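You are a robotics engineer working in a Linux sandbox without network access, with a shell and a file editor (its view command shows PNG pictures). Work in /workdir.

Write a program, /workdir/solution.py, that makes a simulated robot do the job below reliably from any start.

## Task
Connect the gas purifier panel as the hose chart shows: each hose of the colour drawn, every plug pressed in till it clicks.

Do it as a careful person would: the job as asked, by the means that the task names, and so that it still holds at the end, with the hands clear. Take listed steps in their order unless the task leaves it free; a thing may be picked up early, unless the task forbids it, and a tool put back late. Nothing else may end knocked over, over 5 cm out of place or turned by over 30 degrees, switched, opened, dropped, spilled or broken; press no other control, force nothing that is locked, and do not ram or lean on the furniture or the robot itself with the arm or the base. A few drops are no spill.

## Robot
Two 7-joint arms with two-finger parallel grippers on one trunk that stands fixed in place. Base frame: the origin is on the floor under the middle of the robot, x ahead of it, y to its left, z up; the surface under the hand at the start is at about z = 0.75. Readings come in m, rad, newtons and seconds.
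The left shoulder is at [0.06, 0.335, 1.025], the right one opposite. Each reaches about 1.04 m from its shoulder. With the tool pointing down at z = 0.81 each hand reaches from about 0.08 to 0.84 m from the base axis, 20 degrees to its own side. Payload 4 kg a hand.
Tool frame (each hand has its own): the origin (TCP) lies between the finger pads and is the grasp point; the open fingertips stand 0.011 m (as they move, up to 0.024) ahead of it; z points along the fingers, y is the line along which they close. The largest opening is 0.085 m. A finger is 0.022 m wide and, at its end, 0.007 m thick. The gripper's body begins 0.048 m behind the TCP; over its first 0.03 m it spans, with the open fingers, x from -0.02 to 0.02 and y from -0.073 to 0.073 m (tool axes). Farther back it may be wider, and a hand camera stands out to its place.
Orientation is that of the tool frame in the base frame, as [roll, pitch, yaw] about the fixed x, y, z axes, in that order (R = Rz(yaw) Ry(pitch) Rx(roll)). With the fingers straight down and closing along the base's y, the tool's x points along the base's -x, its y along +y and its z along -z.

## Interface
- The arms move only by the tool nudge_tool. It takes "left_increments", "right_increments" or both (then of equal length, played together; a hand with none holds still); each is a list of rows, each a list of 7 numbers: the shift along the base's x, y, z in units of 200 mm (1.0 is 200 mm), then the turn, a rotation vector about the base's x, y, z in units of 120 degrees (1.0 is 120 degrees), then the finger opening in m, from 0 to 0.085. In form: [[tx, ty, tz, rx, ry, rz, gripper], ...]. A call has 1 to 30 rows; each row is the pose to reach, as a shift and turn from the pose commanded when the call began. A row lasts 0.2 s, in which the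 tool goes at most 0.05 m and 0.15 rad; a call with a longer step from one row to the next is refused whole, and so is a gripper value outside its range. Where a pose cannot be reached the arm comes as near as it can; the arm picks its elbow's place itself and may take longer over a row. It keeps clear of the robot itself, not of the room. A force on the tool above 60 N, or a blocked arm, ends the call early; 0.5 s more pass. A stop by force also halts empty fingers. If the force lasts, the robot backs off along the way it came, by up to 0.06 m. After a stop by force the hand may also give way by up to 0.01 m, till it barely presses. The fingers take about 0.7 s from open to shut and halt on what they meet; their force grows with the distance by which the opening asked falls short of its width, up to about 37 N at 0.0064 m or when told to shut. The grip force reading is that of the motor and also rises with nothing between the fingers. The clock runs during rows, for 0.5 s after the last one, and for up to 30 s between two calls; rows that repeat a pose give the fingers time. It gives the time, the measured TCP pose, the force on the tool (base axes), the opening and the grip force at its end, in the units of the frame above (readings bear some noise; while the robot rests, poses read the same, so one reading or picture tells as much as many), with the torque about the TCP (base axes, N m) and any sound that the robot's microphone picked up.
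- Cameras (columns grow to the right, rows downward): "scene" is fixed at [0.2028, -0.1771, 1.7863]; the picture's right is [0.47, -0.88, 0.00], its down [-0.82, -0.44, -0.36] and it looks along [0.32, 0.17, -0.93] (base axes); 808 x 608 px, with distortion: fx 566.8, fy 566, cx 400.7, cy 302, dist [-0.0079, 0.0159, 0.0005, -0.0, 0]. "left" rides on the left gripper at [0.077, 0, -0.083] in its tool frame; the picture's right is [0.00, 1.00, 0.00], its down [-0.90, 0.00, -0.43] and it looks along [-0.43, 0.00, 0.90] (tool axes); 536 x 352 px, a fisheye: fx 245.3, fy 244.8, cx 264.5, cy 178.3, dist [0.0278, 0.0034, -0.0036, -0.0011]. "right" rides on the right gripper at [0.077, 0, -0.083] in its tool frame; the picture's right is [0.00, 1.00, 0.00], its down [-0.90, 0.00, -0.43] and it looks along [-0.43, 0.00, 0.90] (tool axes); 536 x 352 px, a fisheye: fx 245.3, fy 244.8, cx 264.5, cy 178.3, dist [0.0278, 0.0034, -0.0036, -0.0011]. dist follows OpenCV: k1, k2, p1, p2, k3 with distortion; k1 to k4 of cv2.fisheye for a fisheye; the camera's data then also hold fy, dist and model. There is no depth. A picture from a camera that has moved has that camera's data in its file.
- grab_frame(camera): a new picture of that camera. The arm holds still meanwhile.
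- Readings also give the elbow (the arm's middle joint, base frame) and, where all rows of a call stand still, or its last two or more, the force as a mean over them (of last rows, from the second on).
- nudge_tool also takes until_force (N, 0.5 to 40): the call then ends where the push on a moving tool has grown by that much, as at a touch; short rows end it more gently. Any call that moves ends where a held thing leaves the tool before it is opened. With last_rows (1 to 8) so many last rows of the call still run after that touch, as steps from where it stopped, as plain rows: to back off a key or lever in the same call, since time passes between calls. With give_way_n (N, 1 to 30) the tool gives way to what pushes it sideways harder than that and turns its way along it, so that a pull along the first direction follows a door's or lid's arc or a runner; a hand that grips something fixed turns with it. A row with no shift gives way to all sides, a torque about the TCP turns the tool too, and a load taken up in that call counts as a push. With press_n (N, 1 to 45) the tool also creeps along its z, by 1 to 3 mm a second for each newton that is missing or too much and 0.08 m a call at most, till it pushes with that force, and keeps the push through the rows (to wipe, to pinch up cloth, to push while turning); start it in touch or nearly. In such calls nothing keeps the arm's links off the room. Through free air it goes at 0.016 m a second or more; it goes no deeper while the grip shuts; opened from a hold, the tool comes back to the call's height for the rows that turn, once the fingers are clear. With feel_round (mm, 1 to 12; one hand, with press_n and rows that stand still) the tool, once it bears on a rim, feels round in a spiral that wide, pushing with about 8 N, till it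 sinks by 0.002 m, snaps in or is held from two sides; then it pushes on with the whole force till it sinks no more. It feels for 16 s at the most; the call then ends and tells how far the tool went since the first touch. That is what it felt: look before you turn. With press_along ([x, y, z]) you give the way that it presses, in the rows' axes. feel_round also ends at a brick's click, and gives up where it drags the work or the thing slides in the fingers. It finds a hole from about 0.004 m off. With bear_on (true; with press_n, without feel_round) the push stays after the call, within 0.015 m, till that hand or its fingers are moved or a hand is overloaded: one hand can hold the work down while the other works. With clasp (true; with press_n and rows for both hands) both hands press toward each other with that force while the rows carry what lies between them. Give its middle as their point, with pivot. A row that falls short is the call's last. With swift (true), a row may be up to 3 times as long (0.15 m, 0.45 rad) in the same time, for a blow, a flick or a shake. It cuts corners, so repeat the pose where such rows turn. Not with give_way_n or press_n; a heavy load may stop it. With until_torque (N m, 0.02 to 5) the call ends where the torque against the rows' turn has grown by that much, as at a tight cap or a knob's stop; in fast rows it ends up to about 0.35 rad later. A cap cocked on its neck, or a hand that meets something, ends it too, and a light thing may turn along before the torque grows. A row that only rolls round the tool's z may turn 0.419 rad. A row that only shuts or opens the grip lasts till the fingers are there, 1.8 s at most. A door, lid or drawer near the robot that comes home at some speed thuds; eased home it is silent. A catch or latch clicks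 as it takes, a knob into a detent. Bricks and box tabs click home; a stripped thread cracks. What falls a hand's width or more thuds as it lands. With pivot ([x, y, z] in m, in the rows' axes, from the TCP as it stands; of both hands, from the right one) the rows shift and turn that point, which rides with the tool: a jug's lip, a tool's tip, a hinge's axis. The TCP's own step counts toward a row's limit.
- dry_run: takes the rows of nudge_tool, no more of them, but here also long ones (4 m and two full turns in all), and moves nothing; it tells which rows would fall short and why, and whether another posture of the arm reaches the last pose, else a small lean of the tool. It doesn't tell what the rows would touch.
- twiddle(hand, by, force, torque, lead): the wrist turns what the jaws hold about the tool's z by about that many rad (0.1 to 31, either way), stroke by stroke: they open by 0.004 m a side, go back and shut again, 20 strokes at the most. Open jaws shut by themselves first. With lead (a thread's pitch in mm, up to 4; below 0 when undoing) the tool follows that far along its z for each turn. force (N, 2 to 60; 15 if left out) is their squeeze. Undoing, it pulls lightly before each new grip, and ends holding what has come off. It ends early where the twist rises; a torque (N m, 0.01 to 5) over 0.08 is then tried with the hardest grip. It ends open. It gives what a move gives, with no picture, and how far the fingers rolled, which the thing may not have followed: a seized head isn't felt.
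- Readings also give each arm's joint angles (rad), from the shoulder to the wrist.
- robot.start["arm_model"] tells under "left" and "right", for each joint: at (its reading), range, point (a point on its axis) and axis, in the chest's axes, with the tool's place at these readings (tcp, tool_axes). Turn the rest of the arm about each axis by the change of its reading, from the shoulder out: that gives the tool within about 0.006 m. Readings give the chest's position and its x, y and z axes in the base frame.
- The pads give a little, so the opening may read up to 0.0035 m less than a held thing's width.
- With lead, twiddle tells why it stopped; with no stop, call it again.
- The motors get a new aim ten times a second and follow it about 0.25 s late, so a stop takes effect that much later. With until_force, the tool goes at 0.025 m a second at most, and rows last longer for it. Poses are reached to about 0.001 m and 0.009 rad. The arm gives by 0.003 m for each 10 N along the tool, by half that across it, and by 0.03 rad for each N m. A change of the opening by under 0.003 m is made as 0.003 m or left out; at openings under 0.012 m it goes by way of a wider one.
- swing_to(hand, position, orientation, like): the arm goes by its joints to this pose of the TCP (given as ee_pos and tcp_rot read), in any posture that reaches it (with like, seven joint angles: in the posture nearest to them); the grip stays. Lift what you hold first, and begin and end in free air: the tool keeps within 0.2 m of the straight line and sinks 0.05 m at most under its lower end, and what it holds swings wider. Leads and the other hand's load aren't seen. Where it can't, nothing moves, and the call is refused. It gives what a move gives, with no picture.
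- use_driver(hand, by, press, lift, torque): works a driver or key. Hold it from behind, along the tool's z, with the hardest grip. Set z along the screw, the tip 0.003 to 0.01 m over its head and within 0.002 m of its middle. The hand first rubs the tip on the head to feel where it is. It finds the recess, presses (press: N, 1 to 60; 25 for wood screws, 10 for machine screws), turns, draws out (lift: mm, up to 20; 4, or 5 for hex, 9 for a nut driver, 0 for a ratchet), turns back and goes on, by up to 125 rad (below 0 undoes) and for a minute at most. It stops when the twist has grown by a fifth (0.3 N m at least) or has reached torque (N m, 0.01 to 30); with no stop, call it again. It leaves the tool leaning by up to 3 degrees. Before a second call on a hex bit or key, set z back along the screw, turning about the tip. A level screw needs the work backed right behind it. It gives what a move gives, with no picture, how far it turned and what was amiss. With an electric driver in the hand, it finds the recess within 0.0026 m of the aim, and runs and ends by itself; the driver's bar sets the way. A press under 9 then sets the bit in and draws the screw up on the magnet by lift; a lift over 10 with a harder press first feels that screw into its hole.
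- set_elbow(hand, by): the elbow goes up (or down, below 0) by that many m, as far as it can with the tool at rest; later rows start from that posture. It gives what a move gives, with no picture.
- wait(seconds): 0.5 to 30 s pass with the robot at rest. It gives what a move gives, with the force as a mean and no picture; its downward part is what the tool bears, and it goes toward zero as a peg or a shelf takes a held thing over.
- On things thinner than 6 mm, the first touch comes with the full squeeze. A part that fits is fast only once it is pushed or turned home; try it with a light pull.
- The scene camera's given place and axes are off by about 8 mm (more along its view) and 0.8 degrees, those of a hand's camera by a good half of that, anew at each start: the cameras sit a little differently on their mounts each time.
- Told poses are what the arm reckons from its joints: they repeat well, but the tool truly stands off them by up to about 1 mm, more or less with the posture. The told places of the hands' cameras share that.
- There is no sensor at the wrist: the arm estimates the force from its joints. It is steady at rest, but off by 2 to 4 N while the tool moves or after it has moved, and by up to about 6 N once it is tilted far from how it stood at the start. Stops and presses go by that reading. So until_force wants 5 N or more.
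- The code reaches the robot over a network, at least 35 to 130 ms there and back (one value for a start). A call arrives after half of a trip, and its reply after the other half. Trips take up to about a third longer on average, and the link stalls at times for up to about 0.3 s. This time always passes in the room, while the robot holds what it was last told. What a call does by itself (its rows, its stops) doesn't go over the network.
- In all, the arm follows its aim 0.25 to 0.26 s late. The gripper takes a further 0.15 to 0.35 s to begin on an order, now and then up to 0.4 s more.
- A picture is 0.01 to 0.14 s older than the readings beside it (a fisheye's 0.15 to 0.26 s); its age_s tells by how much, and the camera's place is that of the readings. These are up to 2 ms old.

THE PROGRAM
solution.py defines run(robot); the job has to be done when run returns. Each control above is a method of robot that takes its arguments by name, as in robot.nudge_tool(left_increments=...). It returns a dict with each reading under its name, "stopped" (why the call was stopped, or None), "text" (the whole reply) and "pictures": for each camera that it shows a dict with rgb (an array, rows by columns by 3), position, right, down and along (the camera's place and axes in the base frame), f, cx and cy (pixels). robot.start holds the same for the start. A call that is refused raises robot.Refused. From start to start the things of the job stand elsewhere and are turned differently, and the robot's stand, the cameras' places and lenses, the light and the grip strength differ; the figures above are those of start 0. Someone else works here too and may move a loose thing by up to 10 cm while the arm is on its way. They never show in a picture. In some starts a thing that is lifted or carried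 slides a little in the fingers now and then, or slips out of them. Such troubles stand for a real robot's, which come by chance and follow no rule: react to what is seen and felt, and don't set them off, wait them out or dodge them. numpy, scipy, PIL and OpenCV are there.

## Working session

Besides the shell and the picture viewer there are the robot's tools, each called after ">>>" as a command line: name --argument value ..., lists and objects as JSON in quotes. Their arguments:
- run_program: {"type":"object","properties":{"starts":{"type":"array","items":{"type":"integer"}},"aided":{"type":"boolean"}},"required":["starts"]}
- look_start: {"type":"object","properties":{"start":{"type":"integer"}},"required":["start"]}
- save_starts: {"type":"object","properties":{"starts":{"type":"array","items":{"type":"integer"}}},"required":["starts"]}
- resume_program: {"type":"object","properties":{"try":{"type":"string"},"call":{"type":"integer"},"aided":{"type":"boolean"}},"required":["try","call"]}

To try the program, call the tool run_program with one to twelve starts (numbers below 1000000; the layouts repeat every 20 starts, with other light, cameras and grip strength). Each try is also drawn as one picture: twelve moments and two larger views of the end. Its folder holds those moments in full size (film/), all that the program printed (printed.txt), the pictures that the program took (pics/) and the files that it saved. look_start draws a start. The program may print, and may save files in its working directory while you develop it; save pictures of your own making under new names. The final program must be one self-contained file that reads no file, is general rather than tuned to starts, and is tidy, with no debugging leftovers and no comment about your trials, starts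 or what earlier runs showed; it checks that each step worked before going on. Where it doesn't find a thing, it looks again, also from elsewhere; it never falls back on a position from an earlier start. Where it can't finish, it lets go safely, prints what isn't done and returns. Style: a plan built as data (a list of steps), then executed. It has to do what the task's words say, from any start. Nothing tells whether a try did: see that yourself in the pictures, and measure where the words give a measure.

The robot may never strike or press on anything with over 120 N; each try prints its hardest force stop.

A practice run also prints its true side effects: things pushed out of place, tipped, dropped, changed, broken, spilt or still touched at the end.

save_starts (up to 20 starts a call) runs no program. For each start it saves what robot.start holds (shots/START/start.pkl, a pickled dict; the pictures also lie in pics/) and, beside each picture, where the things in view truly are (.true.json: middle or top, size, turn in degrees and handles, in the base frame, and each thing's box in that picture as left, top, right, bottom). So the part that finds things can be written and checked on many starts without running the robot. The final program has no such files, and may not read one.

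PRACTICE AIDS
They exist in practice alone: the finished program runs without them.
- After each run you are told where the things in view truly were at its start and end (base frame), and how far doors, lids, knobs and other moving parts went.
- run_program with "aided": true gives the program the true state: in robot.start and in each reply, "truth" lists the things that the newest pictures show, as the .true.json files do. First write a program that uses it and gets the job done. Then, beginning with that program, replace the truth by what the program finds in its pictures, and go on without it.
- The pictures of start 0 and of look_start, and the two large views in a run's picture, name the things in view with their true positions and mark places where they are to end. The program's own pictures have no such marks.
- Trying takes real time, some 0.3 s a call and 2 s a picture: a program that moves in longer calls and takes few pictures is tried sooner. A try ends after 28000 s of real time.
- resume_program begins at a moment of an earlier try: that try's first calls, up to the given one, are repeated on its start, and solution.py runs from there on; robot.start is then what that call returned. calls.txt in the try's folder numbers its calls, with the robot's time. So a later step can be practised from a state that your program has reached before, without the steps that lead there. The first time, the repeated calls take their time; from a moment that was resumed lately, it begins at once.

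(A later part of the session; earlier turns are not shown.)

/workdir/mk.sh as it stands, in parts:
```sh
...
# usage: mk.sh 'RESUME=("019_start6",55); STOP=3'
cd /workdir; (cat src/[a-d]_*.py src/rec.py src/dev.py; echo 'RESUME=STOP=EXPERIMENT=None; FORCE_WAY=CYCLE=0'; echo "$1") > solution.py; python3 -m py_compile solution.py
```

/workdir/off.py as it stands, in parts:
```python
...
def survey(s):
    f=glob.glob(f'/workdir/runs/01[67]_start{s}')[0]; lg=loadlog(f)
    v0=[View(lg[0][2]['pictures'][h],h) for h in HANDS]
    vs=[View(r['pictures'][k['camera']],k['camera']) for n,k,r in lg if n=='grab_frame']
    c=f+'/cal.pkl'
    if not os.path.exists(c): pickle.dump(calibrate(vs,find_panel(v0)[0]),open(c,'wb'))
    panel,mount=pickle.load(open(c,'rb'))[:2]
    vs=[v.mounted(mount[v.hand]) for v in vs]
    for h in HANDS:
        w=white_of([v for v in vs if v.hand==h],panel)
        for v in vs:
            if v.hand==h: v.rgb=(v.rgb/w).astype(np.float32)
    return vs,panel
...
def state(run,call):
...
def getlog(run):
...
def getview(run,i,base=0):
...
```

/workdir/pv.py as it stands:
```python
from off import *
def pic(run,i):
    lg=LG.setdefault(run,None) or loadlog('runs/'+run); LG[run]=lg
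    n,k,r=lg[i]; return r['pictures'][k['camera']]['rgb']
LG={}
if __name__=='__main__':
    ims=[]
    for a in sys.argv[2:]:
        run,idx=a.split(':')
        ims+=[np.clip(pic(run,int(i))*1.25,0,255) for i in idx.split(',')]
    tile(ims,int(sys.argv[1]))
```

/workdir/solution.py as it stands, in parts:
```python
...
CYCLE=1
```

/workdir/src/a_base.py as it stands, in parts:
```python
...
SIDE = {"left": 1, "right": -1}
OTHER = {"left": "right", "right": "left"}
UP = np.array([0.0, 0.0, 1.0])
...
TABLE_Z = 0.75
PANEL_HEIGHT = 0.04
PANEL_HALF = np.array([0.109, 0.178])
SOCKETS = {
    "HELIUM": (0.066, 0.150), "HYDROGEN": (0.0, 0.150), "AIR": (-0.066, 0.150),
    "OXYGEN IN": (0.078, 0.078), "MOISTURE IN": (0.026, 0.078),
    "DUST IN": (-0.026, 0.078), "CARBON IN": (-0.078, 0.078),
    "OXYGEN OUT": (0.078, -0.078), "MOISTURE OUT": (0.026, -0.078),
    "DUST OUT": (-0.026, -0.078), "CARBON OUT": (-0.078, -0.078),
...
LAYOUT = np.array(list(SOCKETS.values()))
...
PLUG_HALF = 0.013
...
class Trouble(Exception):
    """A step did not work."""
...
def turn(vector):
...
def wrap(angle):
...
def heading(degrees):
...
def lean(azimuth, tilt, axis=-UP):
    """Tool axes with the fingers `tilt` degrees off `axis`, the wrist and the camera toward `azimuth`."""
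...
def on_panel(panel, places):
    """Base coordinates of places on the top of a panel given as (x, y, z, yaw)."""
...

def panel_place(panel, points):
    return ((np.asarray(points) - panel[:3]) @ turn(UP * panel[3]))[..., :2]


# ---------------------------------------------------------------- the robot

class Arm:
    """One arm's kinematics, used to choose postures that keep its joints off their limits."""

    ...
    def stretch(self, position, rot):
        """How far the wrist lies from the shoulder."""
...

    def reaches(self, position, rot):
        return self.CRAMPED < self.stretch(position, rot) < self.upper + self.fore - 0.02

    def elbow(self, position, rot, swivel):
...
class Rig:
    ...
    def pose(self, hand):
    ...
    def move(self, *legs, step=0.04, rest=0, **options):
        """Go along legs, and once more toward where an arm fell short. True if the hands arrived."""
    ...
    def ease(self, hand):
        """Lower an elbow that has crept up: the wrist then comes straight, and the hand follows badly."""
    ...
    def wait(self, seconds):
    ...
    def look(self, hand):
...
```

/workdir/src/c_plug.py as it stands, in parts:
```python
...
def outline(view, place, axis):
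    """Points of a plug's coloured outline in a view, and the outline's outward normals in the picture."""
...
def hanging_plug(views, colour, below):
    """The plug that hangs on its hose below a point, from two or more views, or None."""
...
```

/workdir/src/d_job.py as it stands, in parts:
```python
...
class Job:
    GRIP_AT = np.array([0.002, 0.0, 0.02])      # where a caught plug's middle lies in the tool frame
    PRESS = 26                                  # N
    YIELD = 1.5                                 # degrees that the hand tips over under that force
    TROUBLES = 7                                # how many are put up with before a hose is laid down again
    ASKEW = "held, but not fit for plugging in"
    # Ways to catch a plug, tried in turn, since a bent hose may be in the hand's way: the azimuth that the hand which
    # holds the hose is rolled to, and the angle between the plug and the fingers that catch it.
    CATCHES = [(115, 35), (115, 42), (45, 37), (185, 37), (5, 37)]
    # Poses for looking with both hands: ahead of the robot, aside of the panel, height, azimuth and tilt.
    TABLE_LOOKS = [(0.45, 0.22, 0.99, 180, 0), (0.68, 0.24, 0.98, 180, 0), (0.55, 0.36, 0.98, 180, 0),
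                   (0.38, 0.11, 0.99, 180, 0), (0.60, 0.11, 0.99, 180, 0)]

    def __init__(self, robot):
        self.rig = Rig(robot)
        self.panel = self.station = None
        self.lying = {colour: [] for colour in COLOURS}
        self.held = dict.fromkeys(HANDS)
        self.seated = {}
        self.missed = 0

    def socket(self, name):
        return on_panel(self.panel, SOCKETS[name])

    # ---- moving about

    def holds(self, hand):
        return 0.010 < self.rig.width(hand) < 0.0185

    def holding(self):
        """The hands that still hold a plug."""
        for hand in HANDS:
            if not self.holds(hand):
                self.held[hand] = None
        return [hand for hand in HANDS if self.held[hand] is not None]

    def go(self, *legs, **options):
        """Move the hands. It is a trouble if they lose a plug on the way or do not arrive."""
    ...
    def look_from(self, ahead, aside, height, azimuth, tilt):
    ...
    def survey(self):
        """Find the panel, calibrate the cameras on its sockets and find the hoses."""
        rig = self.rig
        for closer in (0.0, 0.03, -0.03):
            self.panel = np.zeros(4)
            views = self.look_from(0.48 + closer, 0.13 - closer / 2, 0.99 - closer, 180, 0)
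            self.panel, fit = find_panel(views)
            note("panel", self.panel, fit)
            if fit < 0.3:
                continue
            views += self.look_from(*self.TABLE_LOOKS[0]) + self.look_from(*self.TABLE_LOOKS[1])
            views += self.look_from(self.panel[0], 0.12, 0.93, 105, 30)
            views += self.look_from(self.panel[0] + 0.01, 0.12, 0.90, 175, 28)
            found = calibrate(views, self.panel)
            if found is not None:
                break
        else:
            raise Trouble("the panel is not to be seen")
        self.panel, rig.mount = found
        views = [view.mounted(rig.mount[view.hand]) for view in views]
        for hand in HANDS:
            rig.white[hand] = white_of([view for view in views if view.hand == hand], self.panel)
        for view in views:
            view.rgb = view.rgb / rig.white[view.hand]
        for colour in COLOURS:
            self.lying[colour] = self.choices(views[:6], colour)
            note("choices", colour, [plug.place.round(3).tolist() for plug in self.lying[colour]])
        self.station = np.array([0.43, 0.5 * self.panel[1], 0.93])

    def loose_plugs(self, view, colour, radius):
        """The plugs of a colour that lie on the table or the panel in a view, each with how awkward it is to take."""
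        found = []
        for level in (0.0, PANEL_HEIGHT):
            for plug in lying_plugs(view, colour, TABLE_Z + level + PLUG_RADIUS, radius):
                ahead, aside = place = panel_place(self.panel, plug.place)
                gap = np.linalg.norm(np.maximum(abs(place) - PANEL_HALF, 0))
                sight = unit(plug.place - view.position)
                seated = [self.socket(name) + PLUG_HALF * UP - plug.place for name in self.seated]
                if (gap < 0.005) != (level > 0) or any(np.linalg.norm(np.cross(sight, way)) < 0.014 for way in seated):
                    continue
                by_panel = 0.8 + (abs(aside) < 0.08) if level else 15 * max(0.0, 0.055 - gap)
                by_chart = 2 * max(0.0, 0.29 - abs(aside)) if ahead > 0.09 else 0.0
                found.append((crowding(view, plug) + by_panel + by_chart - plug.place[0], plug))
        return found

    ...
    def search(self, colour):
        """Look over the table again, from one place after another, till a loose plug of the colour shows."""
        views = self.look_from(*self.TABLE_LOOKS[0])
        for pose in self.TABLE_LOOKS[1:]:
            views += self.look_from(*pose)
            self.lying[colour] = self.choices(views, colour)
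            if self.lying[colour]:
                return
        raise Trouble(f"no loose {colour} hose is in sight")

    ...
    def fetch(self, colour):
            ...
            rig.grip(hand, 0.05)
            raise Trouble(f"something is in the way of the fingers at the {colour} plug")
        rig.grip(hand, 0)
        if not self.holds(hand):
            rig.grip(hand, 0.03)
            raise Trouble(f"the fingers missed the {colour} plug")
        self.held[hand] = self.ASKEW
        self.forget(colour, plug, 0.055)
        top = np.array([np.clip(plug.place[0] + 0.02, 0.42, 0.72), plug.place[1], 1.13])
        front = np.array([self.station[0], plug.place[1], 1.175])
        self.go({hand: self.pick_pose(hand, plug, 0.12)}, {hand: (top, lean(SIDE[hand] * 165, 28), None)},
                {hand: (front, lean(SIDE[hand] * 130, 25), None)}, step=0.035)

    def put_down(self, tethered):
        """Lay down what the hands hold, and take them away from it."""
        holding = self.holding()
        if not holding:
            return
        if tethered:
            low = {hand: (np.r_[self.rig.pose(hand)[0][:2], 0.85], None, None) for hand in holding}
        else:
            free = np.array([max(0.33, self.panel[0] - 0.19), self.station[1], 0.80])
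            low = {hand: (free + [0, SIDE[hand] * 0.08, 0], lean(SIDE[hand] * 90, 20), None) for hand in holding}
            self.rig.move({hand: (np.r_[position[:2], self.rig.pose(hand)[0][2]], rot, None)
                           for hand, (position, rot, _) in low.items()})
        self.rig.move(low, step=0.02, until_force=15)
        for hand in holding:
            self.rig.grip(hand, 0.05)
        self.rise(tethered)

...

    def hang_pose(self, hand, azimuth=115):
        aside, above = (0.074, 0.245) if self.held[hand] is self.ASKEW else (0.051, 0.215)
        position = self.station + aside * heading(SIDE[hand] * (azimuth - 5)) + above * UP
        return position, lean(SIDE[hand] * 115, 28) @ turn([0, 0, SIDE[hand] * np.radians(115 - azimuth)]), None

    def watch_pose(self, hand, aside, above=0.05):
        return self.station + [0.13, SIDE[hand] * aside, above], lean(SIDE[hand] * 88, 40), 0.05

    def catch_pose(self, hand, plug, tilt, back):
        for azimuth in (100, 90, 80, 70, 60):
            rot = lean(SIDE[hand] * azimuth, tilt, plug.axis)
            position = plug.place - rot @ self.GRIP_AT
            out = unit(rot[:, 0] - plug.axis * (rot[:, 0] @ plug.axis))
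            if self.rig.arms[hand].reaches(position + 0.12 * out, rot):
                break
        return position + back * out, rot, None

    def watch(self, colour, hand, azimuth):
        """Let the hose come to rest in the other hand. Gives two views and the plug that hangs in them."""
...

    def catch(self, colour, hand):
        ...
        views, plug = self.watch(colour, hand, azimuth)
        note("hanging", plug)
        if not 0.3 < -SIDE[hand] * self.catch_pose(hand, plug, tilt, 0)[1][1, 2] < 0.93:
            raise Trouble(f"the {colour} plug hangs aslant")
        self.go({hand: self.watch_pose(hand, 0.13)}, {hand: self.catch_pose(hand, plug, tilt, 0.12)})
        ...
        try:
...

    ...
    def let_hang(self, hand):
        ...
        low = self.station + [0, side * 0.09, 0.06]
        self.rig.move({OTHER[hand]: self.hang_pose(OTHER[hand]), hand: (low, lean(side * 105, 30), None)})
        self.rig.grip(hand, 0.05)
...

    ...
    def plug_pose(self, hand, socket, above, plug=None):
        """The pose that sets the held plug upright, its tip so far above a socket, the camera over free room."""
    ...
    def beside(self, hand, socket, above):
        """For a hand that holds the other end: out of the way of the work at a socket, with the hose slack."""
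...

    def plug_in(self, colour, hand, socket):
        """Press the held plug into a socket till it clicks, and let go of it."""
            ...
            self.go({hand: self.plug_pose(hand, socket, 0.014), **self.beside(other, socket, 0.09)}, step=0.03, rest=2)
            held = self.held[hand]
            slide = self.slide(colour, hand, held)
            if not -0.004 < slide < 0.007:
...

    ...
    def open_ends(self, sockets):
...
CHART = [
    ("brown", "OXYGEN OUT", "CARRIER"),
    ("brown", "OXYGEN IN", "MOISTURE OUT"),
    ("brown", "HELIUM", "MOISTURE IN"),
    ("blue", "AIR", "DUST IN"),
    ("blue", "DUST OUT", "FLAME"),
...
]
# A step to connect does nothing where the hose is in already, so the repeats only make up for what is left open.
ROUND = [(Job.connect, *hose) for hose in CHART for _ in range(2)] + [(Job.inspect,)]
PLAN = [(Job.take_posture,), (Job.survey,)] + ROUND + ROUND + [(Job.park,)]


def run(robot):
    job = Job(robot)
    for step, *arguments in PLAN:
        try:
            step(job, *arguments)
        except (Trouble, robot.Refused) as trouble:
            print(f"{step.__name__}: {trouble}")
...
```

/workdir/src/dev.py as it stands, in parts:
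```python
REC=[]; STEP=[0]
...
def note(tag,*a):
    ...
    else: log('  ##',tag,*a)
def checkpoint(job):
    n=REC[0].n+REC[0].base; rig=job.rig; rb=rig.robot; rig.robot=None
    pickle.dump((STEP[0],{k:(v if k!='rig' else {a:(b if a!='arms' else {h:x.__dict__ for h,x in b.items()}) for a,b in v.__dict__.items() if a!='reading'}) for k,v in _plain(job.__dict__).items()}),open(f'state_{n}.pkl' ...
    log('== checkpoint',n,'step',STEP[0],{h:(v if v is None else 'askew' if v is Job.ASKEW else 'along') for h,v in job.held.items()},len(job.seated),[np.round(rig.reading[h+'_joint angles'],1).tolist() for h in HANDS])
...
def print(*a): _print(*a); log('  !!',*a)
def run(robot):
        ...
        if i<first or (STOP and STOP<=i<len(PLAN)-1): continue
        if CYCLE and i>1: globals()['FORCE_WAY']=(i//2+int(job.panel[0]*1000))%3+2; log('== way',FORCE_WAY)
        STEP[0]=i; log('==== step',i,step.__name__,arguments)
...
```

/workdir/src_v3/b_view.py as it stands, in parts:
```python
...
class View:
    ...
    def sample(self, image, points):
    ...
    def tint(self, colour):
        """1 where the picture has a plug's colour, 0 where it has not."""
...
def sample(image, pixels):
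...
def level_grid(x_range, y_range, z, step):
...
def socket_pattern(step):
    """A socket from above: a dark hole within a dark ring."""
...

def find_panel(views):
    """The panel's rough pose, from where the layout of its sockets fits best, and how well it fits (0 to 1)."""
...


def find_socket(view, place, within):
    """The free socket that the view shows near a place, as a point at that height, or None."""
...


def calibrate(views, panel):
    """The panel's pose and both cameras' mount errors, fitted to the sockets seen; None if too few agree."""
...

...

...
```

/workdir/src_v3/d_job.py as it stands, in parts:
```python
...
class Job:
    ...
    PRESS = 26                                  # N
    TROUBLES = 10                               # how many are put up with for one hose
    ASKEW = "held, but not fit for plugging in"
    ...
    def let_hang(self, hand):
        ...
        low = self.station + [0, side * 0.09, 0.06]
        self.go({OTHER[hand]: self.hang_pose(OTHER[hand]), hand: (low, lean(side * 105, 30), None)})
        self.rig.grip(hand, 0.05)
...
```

```bash
cd /workdir && cat > t_sock.py <<'E'
from off import *
import re
E=[];miss=[];N=0
for run in ['023_start3','023_start7','023_start14','023_start6','022_start0','022_start3','025_start23','025_start27']:
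    lg=getlog(run); P=state(run,40)['panel']; S=on_panel(P,LAYOUT); g=None
    seat={}
    for n,k,r in lg[::5]:
        for t in r.get('truth') or []:
            if 'plug' in t['name'] and abs(t['centre'][2]-0.801)<0.0011 and t['tilt']<3: seat.setdefault(np.linalg.norm(S[:,:2]-t['centre'][:2],axis=1).argmin(),[]).append(t['centre'][:2])
    for l in open(f'runs/{run}/trace.txt'):
        m=re.match(r' +\[(\d+) grab',l)
        if m: g=int(m[1])
        m=re.search(r'## slide (\[.*?\])',l)
        if m and eval(m[1])[2]<0.84:
            j=np.linalg.norm(S[:,:2]-eval(m[1])[:2],axis=1).argmin(); v=getview(run,g); f=find_socket(v,S[j],0.004); N+=1
            others=sum(find_socket(v,s,0.004) is not None for s in S)
            if f is None: miss.append((run,g,list(SOCKETS)[j],others))
            elif j in seat: t=np.mean(seat[j],0); E.append([np.linalg.norm(f[:2]-t),np.linalg.norm(S[j,:2]-t),np.linalg.norm(f-S[j])])
print(N,len(E),np.percentile(np.array(E)*1000,[50,80,95,100],axis=0).T.round(2)); print(len(miss),miss[:20])
E
python3 t_sock.py
```

```text
90 62 [[1.08 1.6  2.47 4.08]
 [0.76 1.13 2.45 2.77]
 [0.81 1.61 2.43 2.87]]
3 [('025_start23', 201, 'HELIUM', 3), ('025_start23', 256, 'HELIUM', 3), ('025_start27', 334, 'HELIUM', 4)]
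```

```bash
cd /workdir && python3 pv.py 3 025_start23:201,256 025_start27:334; python3 ev.py 025_start23 170 275; python3 presses.py 025_start23 025_start27 025_start36 | cut -c1-150
```

```text
held 
 c173 sl 
 c176 -l 171r 172l 173r 179r 180l h[0.431,-0.021,0.923] t13/19 183l h2[0.432,-0.021,0.923] t16/19 held 
 c190 ll p12.1* 
 c198 l- p8.9 p8.6 p8.4 p11.8 p11.7 p11.1 p10.9 p13.6  !!the plug did not click into HELIUM 
 c221 s- 
 c227 sl 
 c230 -l 233r 234l h[0.42,-0.019,0.968] t43/43 237l h2[0.42,-0.019,0.968] t43/43 held 
 c244 ll p12.1* 
 c252 l- p11.9* way 3 
step 7 connect [brown, HELIUM, MOISTURE IN] way 4 
step 8 connect [blue, AIR, DUST IN] 
 c261 -- 263l l[0.71,0.202,0.757] t90/? 
 c267 s- 270l 271r h[0.456,-0.054,0.906] t7/? 274r h2[0.456,-0.055,0.906] t6/?
runs/025_start23/trace.txt 17 tilts ['35', '37', '37', '36', '37', '37', '37', '35', '37', '35', '36', '36', '37', '37', '37', '37', '37']
    203 brown, HELIUM, MOISTURE IN 37.4 ERR [-0.5, 0.8, -0.1] ang 1.7 slide 0.6 : 8.9 8.6 8.4 11.8
    213 brown, HELIUM, MOISTURE IN 37.4 ERR [0.0, 0.1, -2.1] ang 5.5 slide 0.1 : 11.7 11.1 10.9 13.6
    315 blue, AIR, DUST IN 35.1  slide 1.1 : 6.1 11.3*
    325 blue, AIR, DUST IN 36.9  slide -1.1 : 8.0 12.0*
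runs/025_start27/trace.txt 14 tilts ['36', '35', '37', '37', '35', '37', '35', '37', '37', '36', '37', '37', '36', '37']
    393 blue, AIR, DUST IN 35.0  slide -0.7 : 6.7 11.5*
    452 blue, DUST OUT, FLAME 37.2  slide 1.4 : 7.5 10.7*
runs/025_start36/trace.txt 12 tilts ['37', '37', '37', '37', '35', '36', '36', '37', '37', '36', '36', '37']
    117 brown, OXYGEN IN, MOISTURE OUT 37.1 ERR [-1.1, 0.3, -0.5] ang 2.4 slide 0.9 : 7.6 10.9*
    361 blue, AIR, DUST IN 35.1  slide -0.3 : 6.3 8.1 11.5*
    557 red, HYDROGEN, CARBON IN 37.0 ERR [-0.9, 0.2, -1.5] ang 0.8 slide -0.1 : 7.7 11.9*
```

View /workdir/v/m.png

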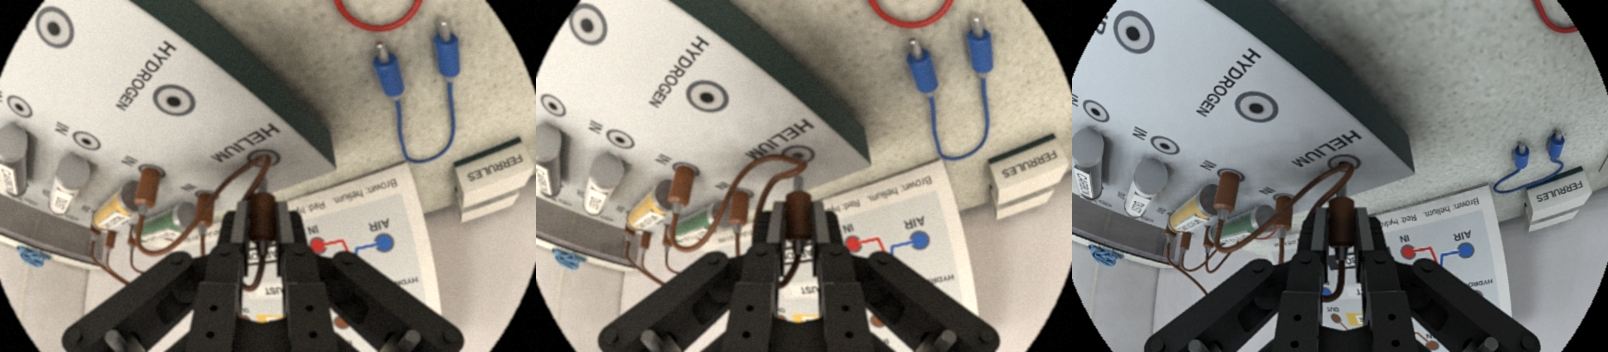

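```bash
cd /workdir && python3 - <<'E'
from off import *
lg=getlog('025_start23')
for i in list(range(202,219))+[257,258]:
    n,k,r=lg[i]
    if n!='nudge_tool': continue
    t=min([t for t in r['truth'] if 'plug' in t['name']],key=lambda t:np.linalg.norm(np.array(t['centre'])-r['left_ee_pos']))
    print(i,k.get('press_n'),k.get('feel_round'),np.round(r['left_ee_pos'],4),r['left_contact_force'],r['left_width'],r.get('heard'),t['centre'],t['tilt'],(r['stopped'] or '')[:50])
E
python3 pv.py 2 025_start23:211,256
```

```text
202 None None [0.683  0.0808 0.8334] [-2.5, 0.7, 2.8] 0.0148 None [0.691, 0.074, 0.815] 1 
203 26 7 [0.6818 0.0824 0.8221] [-1.3, -0.1, 4.2] 0.0148 None [0.69, 0.075, 0.804] 1 stopped in row 5 (left hand): it sank and bears ag
204 26 None [0.6838 0.0803 0.8224] [-9.9, 7.4, 24.8] 0.0148 None [0.691, 0.074, 0.804] 4 
205 26 None [0.6851 0.0794 0.8226] [-12.5, 7.5, 26.1] 0.0148 None [0.692, 0.074, 0.803] 5 
206 26 None [0.6814 0.0831 0.8192] [-5.6, 3.0, 22.8] 0.0148 None [0.69, 0.075, 0.803] 0 
207 26 None [0.6792 0.0841 0.8178] [-3.2, 2.2, 26.1] 0.0148 None [0.69, 0.076, 0.803] 4 
208 None None [0.683  0.0829 0.848 ] [-1.6, 0.1, 0.0] 0.0148 None [0.69, 0.077, 0.831] 8 
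209 None None [0.6834 0.0814 0.8665] [-3.1, 0.6, -1.3] 0.0148 None [0.691, 0.075, 0.849] 7 
210 None None [0.6835 0.0816 0.8448] [-2.5, 0.4, 0.0] 0.0148 None [0.691, 0.075, 0.828] 7 
212 None None [0.6835 0.0808 0.8329] [-2.5, 1.4, 0.5] 0.0148 None [0.691, 0.074, 0.816] 7 
213 26 11 [0.682  0.084  0.8193] [-1.5, 1.2, 1.4] 0.0148 None [0.691, 0.076, 0.804] 2 stopped in row 5 (left hand): it sank and bears ag
214 26 None [0.6836 0.0824 0.8199] [-10.1, 6.8, 25.5] 0.0148 None [0.692, 0.075, 0.803] 4 
215 26 None [0.6846 0.0814 0.8201] [-14.2, 7.6, 27.0] 0.0148 None [0.692, 0.075, 0.803] 5 
216 26 None [0.6806 0.085  0.8174] [-7.4, 5.4, 23.2] 0.0144 None [0.69, 0.076, 0.803] 4 
217 26 None [0.6792 0.0861 0.8161] [-5.1, 4.7, 24.5] 0.0144 None [0.69, 0.076, 0.803] 4 
218 None None [0.6831 0.0823 0.8488] [-2.9, 1.5, -0.4] 0.0144 None [0.691, 0.076, 0.832] 10 
257 None None [0.6836 0.0822 0.8337] [-2.7, 0.7, 0.6] 0.0144 None [0.691, 0.076, 0.815] 0 
258 26 7 [0.682  0.0824 0.8198] [-2.4, 0.3, 1.4] 0.0144 snap [0.69, 0.076, 0.801] 0 stopped in row 5 (left hand): it sank and bears ag
```

```bash
cd /workdir && python3 - <<'E'
def sub(f,a,b,n=1):
    s=open(f).read(); assert s.count(a)==n,(a,s.count(a)); open(f,'w').write(s.replace(a,b))
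def between(f,a,b,new):
    s=open(f).read(); i=s.index(a); j=s.index(b,i); open(f,'w').write(s[:i]+new+s[j:])
A,B,C,D='src/a_base.py','src/b_view.py','src/c_plug.py','src/d_job.py'
sub(A,'''    def reaches(self, position, rot):
        return self.CRAMPED < self.stretch(position, rot) < self.upper + self.fore - 0.02
''','''    def reaches(self, position, rot):
        return self.stretch(position, rot) < self.upper + self.fore - 0.02
''')
sub(A,'''def panel_place(panel, points):
    return ((np.asarray(points) - panel[:3]) @ turn(UP * panel[3]))[..., :2]
''','''def panel_place(panel, points):
    return ((np.asarray(points) - panel[:3]) @ turn(UP * panel[3]))[..., :2]


def panel_gap(panel, point):
    """How far a point lies outside the panel's outline."""
    return np.linalg.norm(np.maximum(abs(panel_place(panel, point)) - PANEL_HALF, 0))
''')
between(B,'def find_panel(','def find_socket(','''def find_panel(views, seated):
    """The panel's rough pose, from where its free sockets and seated plugs fit best, and how well they fit (0 to 1)."""
    step, z = 0.001, TABLE_Z + PANEL_HEIGHT
    grid, pattern = level_grid((0.25, 0.95), (-0.45, 0.5), z, step), socket_pattern(step)
    noise = np.random.default_rng(0).normal(size=grid.shape[:2]).astype(np.float32)
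    free = np.max([cv2.matchTemplate(view.sample(view.grey, grid) + noise, pattern, cv2.TM_CCOEFF_NORMED)
                   for view in views], 0)
    scores = {None: np.pad(np.clip(free, 0, 1) ** 2, len(pattern) // 2)}
    for colour in set(seated.values()):
        tints = [view.sample(view.tint(colour), grid + PLUG_HALF * UP) for view in views]
        scores[colour] = 0.7 * np.max([cv2.erode(cv2.blur(tint, (3, 3)), np.ones((7, 7))) for tint in tints], 0)
    scores = {kind: cv2.GaussianBlur(cv2.dilate(score, np.ones((9, 9))), (0, 0), 2)[::2, ::2]
              for kind, score in scores.items()}
    best = (0, None)
    for yaw in np.radians(np.arange(-30, 31, 1.0)):
        offsets = np.round(on_panel([0, 0, 0, yaw], LAYOUT)[:, :2] / (2 * step)).astype(int)
        total = np.mean([np.roll(scores[seated.get(name)], -offset, (0, 1))
                         for name, offset in zip(SOCKETS, offsets)], 0)
        i, j = np.unravel_index(total.argmax(), total.shape)
        if total[i, j] > best[0]:
            best = (total[i, j], np.r_[grid[2 * i, 2 * j], yaw])
    return best[1], best[0]


''')
sub(B,'def calibrate(','''def refine_panel(views, panel, free):
    """The panel's pose fitted to the free sockets that show near their places; None if none does."""
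    def moved(change):
        return panel + np.insert(change, 2, 0)

    seen = [(SOCKETS[name], point) for view in views for name in free
            for point in [find_socket(view, on_panel(panel, SOCKETS[name]), 0.012)] if point is not None]
    if not seen:
        return None
    places, points = zip(*seen)
    fit = least_squares(lambda change: np.r_[(on_panel(moved(change), places) - points).ravel() / 0.001,
                                             change[2] / 0.03], np.zeros(3), loss="soft_l1", x_scale=0.001)
    return moved(fit.x)


def calibrate(''')
sub(D,"find_panel(views)","find_panel(views, {})")
sub(D,'''                ahead, aside = place = panel_place(self.panel, plug.place)
                gap = np.linalg.norm(np.maximum(abs(place) - PANEL_HALF, 0))
''','''                (ahead, aside), gap = panel_place(self.panel, plug.place), panel_gap(self.panel, plug.place)
''')
sub(D,'''    def loose_plugs(self''','''    def follow_panel(self, views):
        """Find the panel anew, since it stands loose. True if it has been shifted."""
        rough, fit = find_panel(views, self.seated)
        found = refine_panel(views, rough, self.open_ends(SOCKETS)) if fit > 0.3 else None
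        note("follow", rough, fit, found, self.panel)
        if found is None or np.abs(on_panel(found, LAYOUT) - on_panel(self.panel, LAYOUT)).max() < 0.003:
            return False
        self.panel = found
        return True

    def loose_plugs(self''')
sub(D,'''        views = self.look_from(*self.TABLE_LOOKS[0])
        for pose''','''        views = self.look_from(*self.TABLE_LOOKS[0])
        self.follow_panel(views)
        for pose''')
between(D,'        top = np.array([np.clip(plug','    def put_down','''        self.missed = 0
        self.lift(hand, plug)

    def lift(self, hand, plug):
        """Lift a plug till its hose hangs free. A hose that may run under the panel is drawn out first."""
        position = self.rig.pose(hand)[0]
        for way in (plug.axis, -plug.axis):
            if panel_gap(self.panel, plug.place - 0.09 * way) < 0.01 < panel_gap(self.panel, plug.place):
                position += way * np.clip(position[0] - 0.29, 0, 0.08)
        top = np.array([np.clip(position[0] + 0.02, 0.42, 0.72), position[1], 1.13])
        front = np.array([self.station[0], position[1], 1.175])
        self.go({hand: (position + 0.03 * UP, None, None)}, {hand: (position + 0.15 * UP, None, None)},
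                {hand: (top, lean(SIDE[hand] * 165, 28), None)}, {hand: (front, lean(SIDE[hand] * 130, 25), None)},
                step=0.035)

''')
between(D,'''            free = np.array([max(0.33''','''        self.rig.move(low, step=0.02''','''            free = np.array([max(0.33, self.panel[0] - 0.19), self.station[1], 0.79])
            aside, above = (0.09, 0.19) if len(holding) == 2 else (-0.06, 0.36)
            self.rig.move({hand: (free + [0, SIDE[hand] * aside, above], lean(SIDE[hand] * 90, 20), None)
                           for hand in holding})
            low = {hand: (free + [0, SIDE[hand] * 0.1, 0], None, None) for hand in holding}
''')
between(D,'    # Ways to catch a plug','    # Poses for looking','''    # Ways to catch a plug, tried in turn, since a bent hose may be in the hand's way: how the hose is turned first
    # (0 not, 1 the short way, 2 the long way), and the angle between the plug and the fingers that catch it.
    CATCHES = [(0, 35), (0, 42), (1, 37), (2, 37)]
''')
sub(D,"TROUBLES = 7  ","TROUBLES = 10 ")
between(D,'    def hang_pose','    def watch_pose','''    def hang_pose(self, hand, roll=0.0):
        """Where to hold a hose so that its free plug hangs at the station, turned by `roll` about the upright."""
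        aside, above = (0.074, 0.245) if self.held[hand] is self.ASKEW else (0.051, 0.215)
        position = self.station + aside * heading(SIDE[hand] * 110 + np.degrees(roll)) + above * UP
        return position, lean(SIDE[hand] * 115, 28) @ turn(-UP * roll), None

''')
sub(D,'''            if self.rig.arms[hand].reaches(position + 0.12 * out, rot):''','''            if self.rig.arms[hand].stretch(position + 0.12 * out, rot) > Arm.CRAMPED:''')
between(D,'    def watch(self','''        note("hanging", plug)''','''    def watch(self, colour, hand, roll):
        """Let the hose come to rest in the other hand. Gives two views and the plug that hangs in them."""
        rig, holder = self.rig, OTHER[hand]
        self.go({holder: self.hang_pose(holder, roll), hand: self.watch_pose(hand, 0.14)},
                {hand: self.watch_pose(hand, 0.035)})
        for _ in range(4):
            rig.wait(5.5)
            views = [rig.look(holder), rig.look(hand)]
            plug = hanging_plug(views, colour, rig.pose(holder)[0])
            if plug is None:
                self.go({hand: self.watch_pose(hand, 0.14, 0.09)}, rest=2)
                views[0] = rig.look(hand)
                plug = hanging_plug(views, colour, rig.pose(holder)[0])
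            if plug is None:
                # The hose may lie over this hand or be caught on another hose.
                rig.move({holder: (rig.pose(holder)[0] + 0.015 * UP, None, None),
                          hand: self.watch_pose(hand, 0.3, 0.02)}, until_force=10)
                self.go({hand: self.watch_pose(hand, 0.035)})
            elif np.linalg.norm(plug.place - self.station) > 0.045:
                self.go({holder: (rig.pose(holder)[0] + self.station - plug.place, None, None),
                         hand: self.watch_pose(hand, 0.035)})
            else:
                return views, plug
        self.put_down(False)
        raise Trouble(f"no {colour} plug is to be seen hanging")

    def within_grasp(self, hand, plug, tilt):
        """Whether the hand, to catch a plug, would lean neither into the other hand nor too low."""
        return 0.3 < -SIDE[hand] * self.catch_pose(hand, plug, tilt, 0)[1][1, 2] < 0.93

    def catch(self, colour, hand):
        """Take the plug that hangs from the other hand, so that its pin points out of the fingers."""
        rig, side = self.rig, SIDE[hand]
        turning, tilt = self.CATCHES[(self.missed + FORCE_WAY) % len(self.CATCHES)]
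        self.missed += 1
        views, plug = self.watch(colour, hand, 0.0)
        if turning or not self.within_grasp(hand, plug, tilt):
            note("hanging0", plug)
            # A plug that hangs aslant is turned to lean across the hand's way, not along it.
            rolls = sorted(wrap(side * np.radians([190, -10]) - np.arctan2(plug.axis[1], plug.axis[0])), key=abs)
            views, plug = self.watch(colour, hand, np.clip(rolls[max(turning - 1, 0)], -1.7, 1.7))
''')
sub(D,"        if not 0.3 < -SIDE[hand] * self.catch_pose(hand, plug, tilt, 0)[1][1, 2] < 0.93:\n","        if not self.within_grasp(hand, plug, tilt):\n")
sub(D,'''            raise
        self.missed = 0
''','''            raise
        self.missed = 0
        self.go({hand: (self.station + [0, side * 0.04, 0.04], lean(side * 105, 35), None),
                 OTHER[hand]: (self.station + [0, -side * 0.12, 0.17], lean(-side * 115, 28), None)})
''')
sub(D,"        self.rig.move({OTHER[hand]: self.hang_pose(OTHER[hand]), hand:","        self.go({OTHER[hand]: self.hang_pose(OTHER[hand]), hand:")
between(D,'    def plug_in(self','''            held = self.held[hand]
''','''    def approach(self, hand, socket):
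        """Bring the held plug over a socket, and see that the socket is still there."""
        other = OTHER[hand]
        for _ in range(3):
            self.go({hand: self.plug_pose(hand, socket, 0.07 if self.held[other] is None else 0.11),
                     **self.beside(other, socket, 0.17)}, rest=2)
            self.rig.ease(hand)
            view = self.rig.look(hand)
            if find_socket(view, self.socket(socket), 0.003) is not None:
                return
            if not self.follow_panel([view, self.rig.look(other)]):
                return

    def plug_in(self, colour, hand, socket):
        """Press the held plug into a socket till it clicks, and let go of it."""
        for spiral in (7, 11):
            self.approach(hand, socket)
            self.go({hand: self.plug_pose(hand, socket, 0.014), **self.beside(OTHER[hand], socket, 0.09)},
                    step=0.03, rest=2)
''')
between(D,"# A step to connect does nothing","\n\ndef run(",'''# A step to connect does nothing where the hose is in already, so the repeats only make up for what is left open.
PLAN = [
    (Job.take_posture,),
    (Job.survey,),
    *[(Job.connect, *hose) for hose in CHART for _ in range(2)],
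    (Job.inspect,),
    *[(Job.connect, *hose) for hose in CHART],
    (Job.inspect,),
    (Job.park,),
]
''')
sub('src/dev.py',"(i//2+int(job.panel[0]*1000))%3+2","(i//2+int(job.panel[0]*1000))%2+2")
sub('src/dev.py',"def checkpoint(job):\n","def checkpoint(job):\n    if REC[0].n>MAXCALLS: raise SystemExit('too many calls')\n")
sub('mk.sh',"FORCE_WAY=CYCLE=0","FORCE_WAY=CYCLE=0; MAXCALLS=750")
E
sed -i 's/find_panel(v0)/find_panel(v0,{})/' off.py
cat > t_follow.py <<'E'
from off import *
import re,multiprocessing as mp
def one(run):
    lg=getlog(run); out=[]; grabs=[]
    for l in open(f'runs/{run}/trace.txt'):
        m=re.match(r' +\[(\d+) grab',l)
        if m: grabs.append(int(m[1]))
        m=re.search(r'## slide (\[.*?\])',l)
        if m and eval(m[1])[2]<0.84:
            g=grabs[-1]; st=state(run,g); P=st['panel']; v=[getview(run,g)]; t0=time.time()
            rough,fit=find_panel(v,st['seated']); f=refine_panel(v,rough,[n for n in SOCKETS if n not in st['seated']])
            d=lambda p: -1 if p is None else round(1000*np.abs(on_panel(p,LAYOUT)-on_panel(P,LAYOUT)).max())
            out.append(f"{len(st['seated'])}:{fit:.2f}/{d(rough)}/{d(f)}")
            if g>520: break
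    return run+' '+' '.join(out)+f' t={time.time()-t0:.1f}'
for r in mp.Pool(2).map(one,['023_start3','023_start14','023_start6','025_start23','025_start27','025_start22']): print(r)
E
OMP_NUM_THREADS=1 python3 t_follow.py
```

```text
023_start3 0:0.28/4/1 1:0.41/1/1 2:0.34/1/1 3:0.37/4/1 4:0.49/1/1 5:0.39/1/1 6:0.44/2/1 7:0.34/3/1 8:0.50/1/1 8:0.51/1/1 9:0.36/2/1 10:0.38/2/1 11:0.35/2/2 12:0.46/3/3 13:0.39/3/2 t=0.6
023_start14 0:0.26/2/2 1:0.41/1/0 2:0.36/1/0 3:0.39/1/1 3:0.40/1/0 4:0.49/1/1 4:0.49/1/1 5:0.36/1/1 6:0.42/2/1 7:0.32/2/2 8:0.50/3/2 9:0.39/2/1 10:0.41/2/1 11:0.37/15/15 12:0.48/2/1 13:0.37/4/3 t=0.5
023_start6 0:0.24/2/2 1:0.30/4/3 2:0.34/4/2 3:0.33/4/3 4:0.45/2/2 5:0.40/2/2 6:0.48/2/1 7:0.30/2/2 8:0.43/1/2 9:0.33/5/3 10:0.37/2/2 11:0.36/6/5 12:0.46/2/1 13:0.39/13/13 t=0.8
025_start23 0:0.31/1/1 1:0.46/1/1 2:0.37/2/1 3:0.47/1/1 4:0.51/3/2 5:0.42/2/2 5:0.44/2/1 4:0.52/3/2 5:0.42/2/2 6:0.52/3/2 7:0.29/7/2 8:0.50/1/1 9:0.30/5/2 10:0.44/1/1 11:0.32/5/5 12:0.52/3/2 13:0.30/9/9 t=0.8
025_start27 0:0.32/2/0 1:0.40/2/0 2:0.38/2/1 3:0.43/2/0 4:0.46/3/3 5:0.45/3/2 6:0.51/3/3 7:0.31/6/2 8:0.50/3/1 9:0.32/4/1 10:0.42/3/3 11:0.43/3/3 12:0.52/5/3 t=0.7
025_start22 0:0.24/8/1 1:0.42/4/1 2:0.34/13/14 2:0.35/13/14 2:0.34/13/14 2:0.35/13/14 2:0.34/13/14 2:0.34/13/14 2:0.35/13/14 2:0.35/13/14 2:0.34/13/14 2:0.35/13/14 2:0.35/13/14 2:0.35/13/14 2:0.34/13/14 2:0.34/13/14 2:0.34/13/14 2:0.34/13/14 2:0.34/13/14 2:0.34/13/14 2:0.33/13/14 2:0.35/13/14 t=0.5
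```

```bash
cd /workdir && ls && wc -l src/*.py && cat mk.sh && cat fin.py
```

```text
__pycache__
betw.py
cal6.pkl
cam.py
catches.py
e1.py
ev.py
ex_shake.py
exp.py
fin.py
geo.py
kin.py
kin2.py
kink.py
lay.py
lib.py
mk.sh
mont.py
moved.py
names.py
off.py
pics
pl.py
post.py
presses.py
pv.py
reach.py
runs
short.py
shots
slips.py
smoke.py
solution.py
src
src_v1
src_v2
src_v3
start0
stats.py
sw.py
t.py
t2.py
t_follow.py
t_multi.py
t_refit.py
t_sock.py
tab.py
tri.py
v
  271 src/a_base.py
  162 src/b_view.py
  145 src/c_plug.py
  543 src/d_job.py
   55 src/dev.py
   25 src/rec.py
 1201 total
#!/bin/bash
# usage: mk.sh 'RESUME=("019_start6",55); STOP=3'
cd /workdir; (cat src/[a-d]_*.py src/rec.py src/dev.py; echo 'RESUME=STOP=EXPERIMENT=None; FORCE_WAY=CYCLE=0; MAXCALLS=750'; echo "$1") > solution.py; python3 -m py_compile solution.py
"""build the clean program"""
import re,glob
s=''.join(open(f).read() for f in sorted(glob.glob('src/[a-d]_*.py')))
out=[];depth=0
for l in s.split('\n'):
    if depth or re.match(r'\s*(note|checkpoint)\(',l):
        depth+=l.count('(')-l.count(')'); continue
    out.append(l)
s='\n'.join(out).replace('(self.missed + FORCE_WAY)','self.missed')
open('solution.py','w').write(s)
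print(len(out),'lines; long:',[i+1 for i,l in enumerate(out) if len(l)>120])
```

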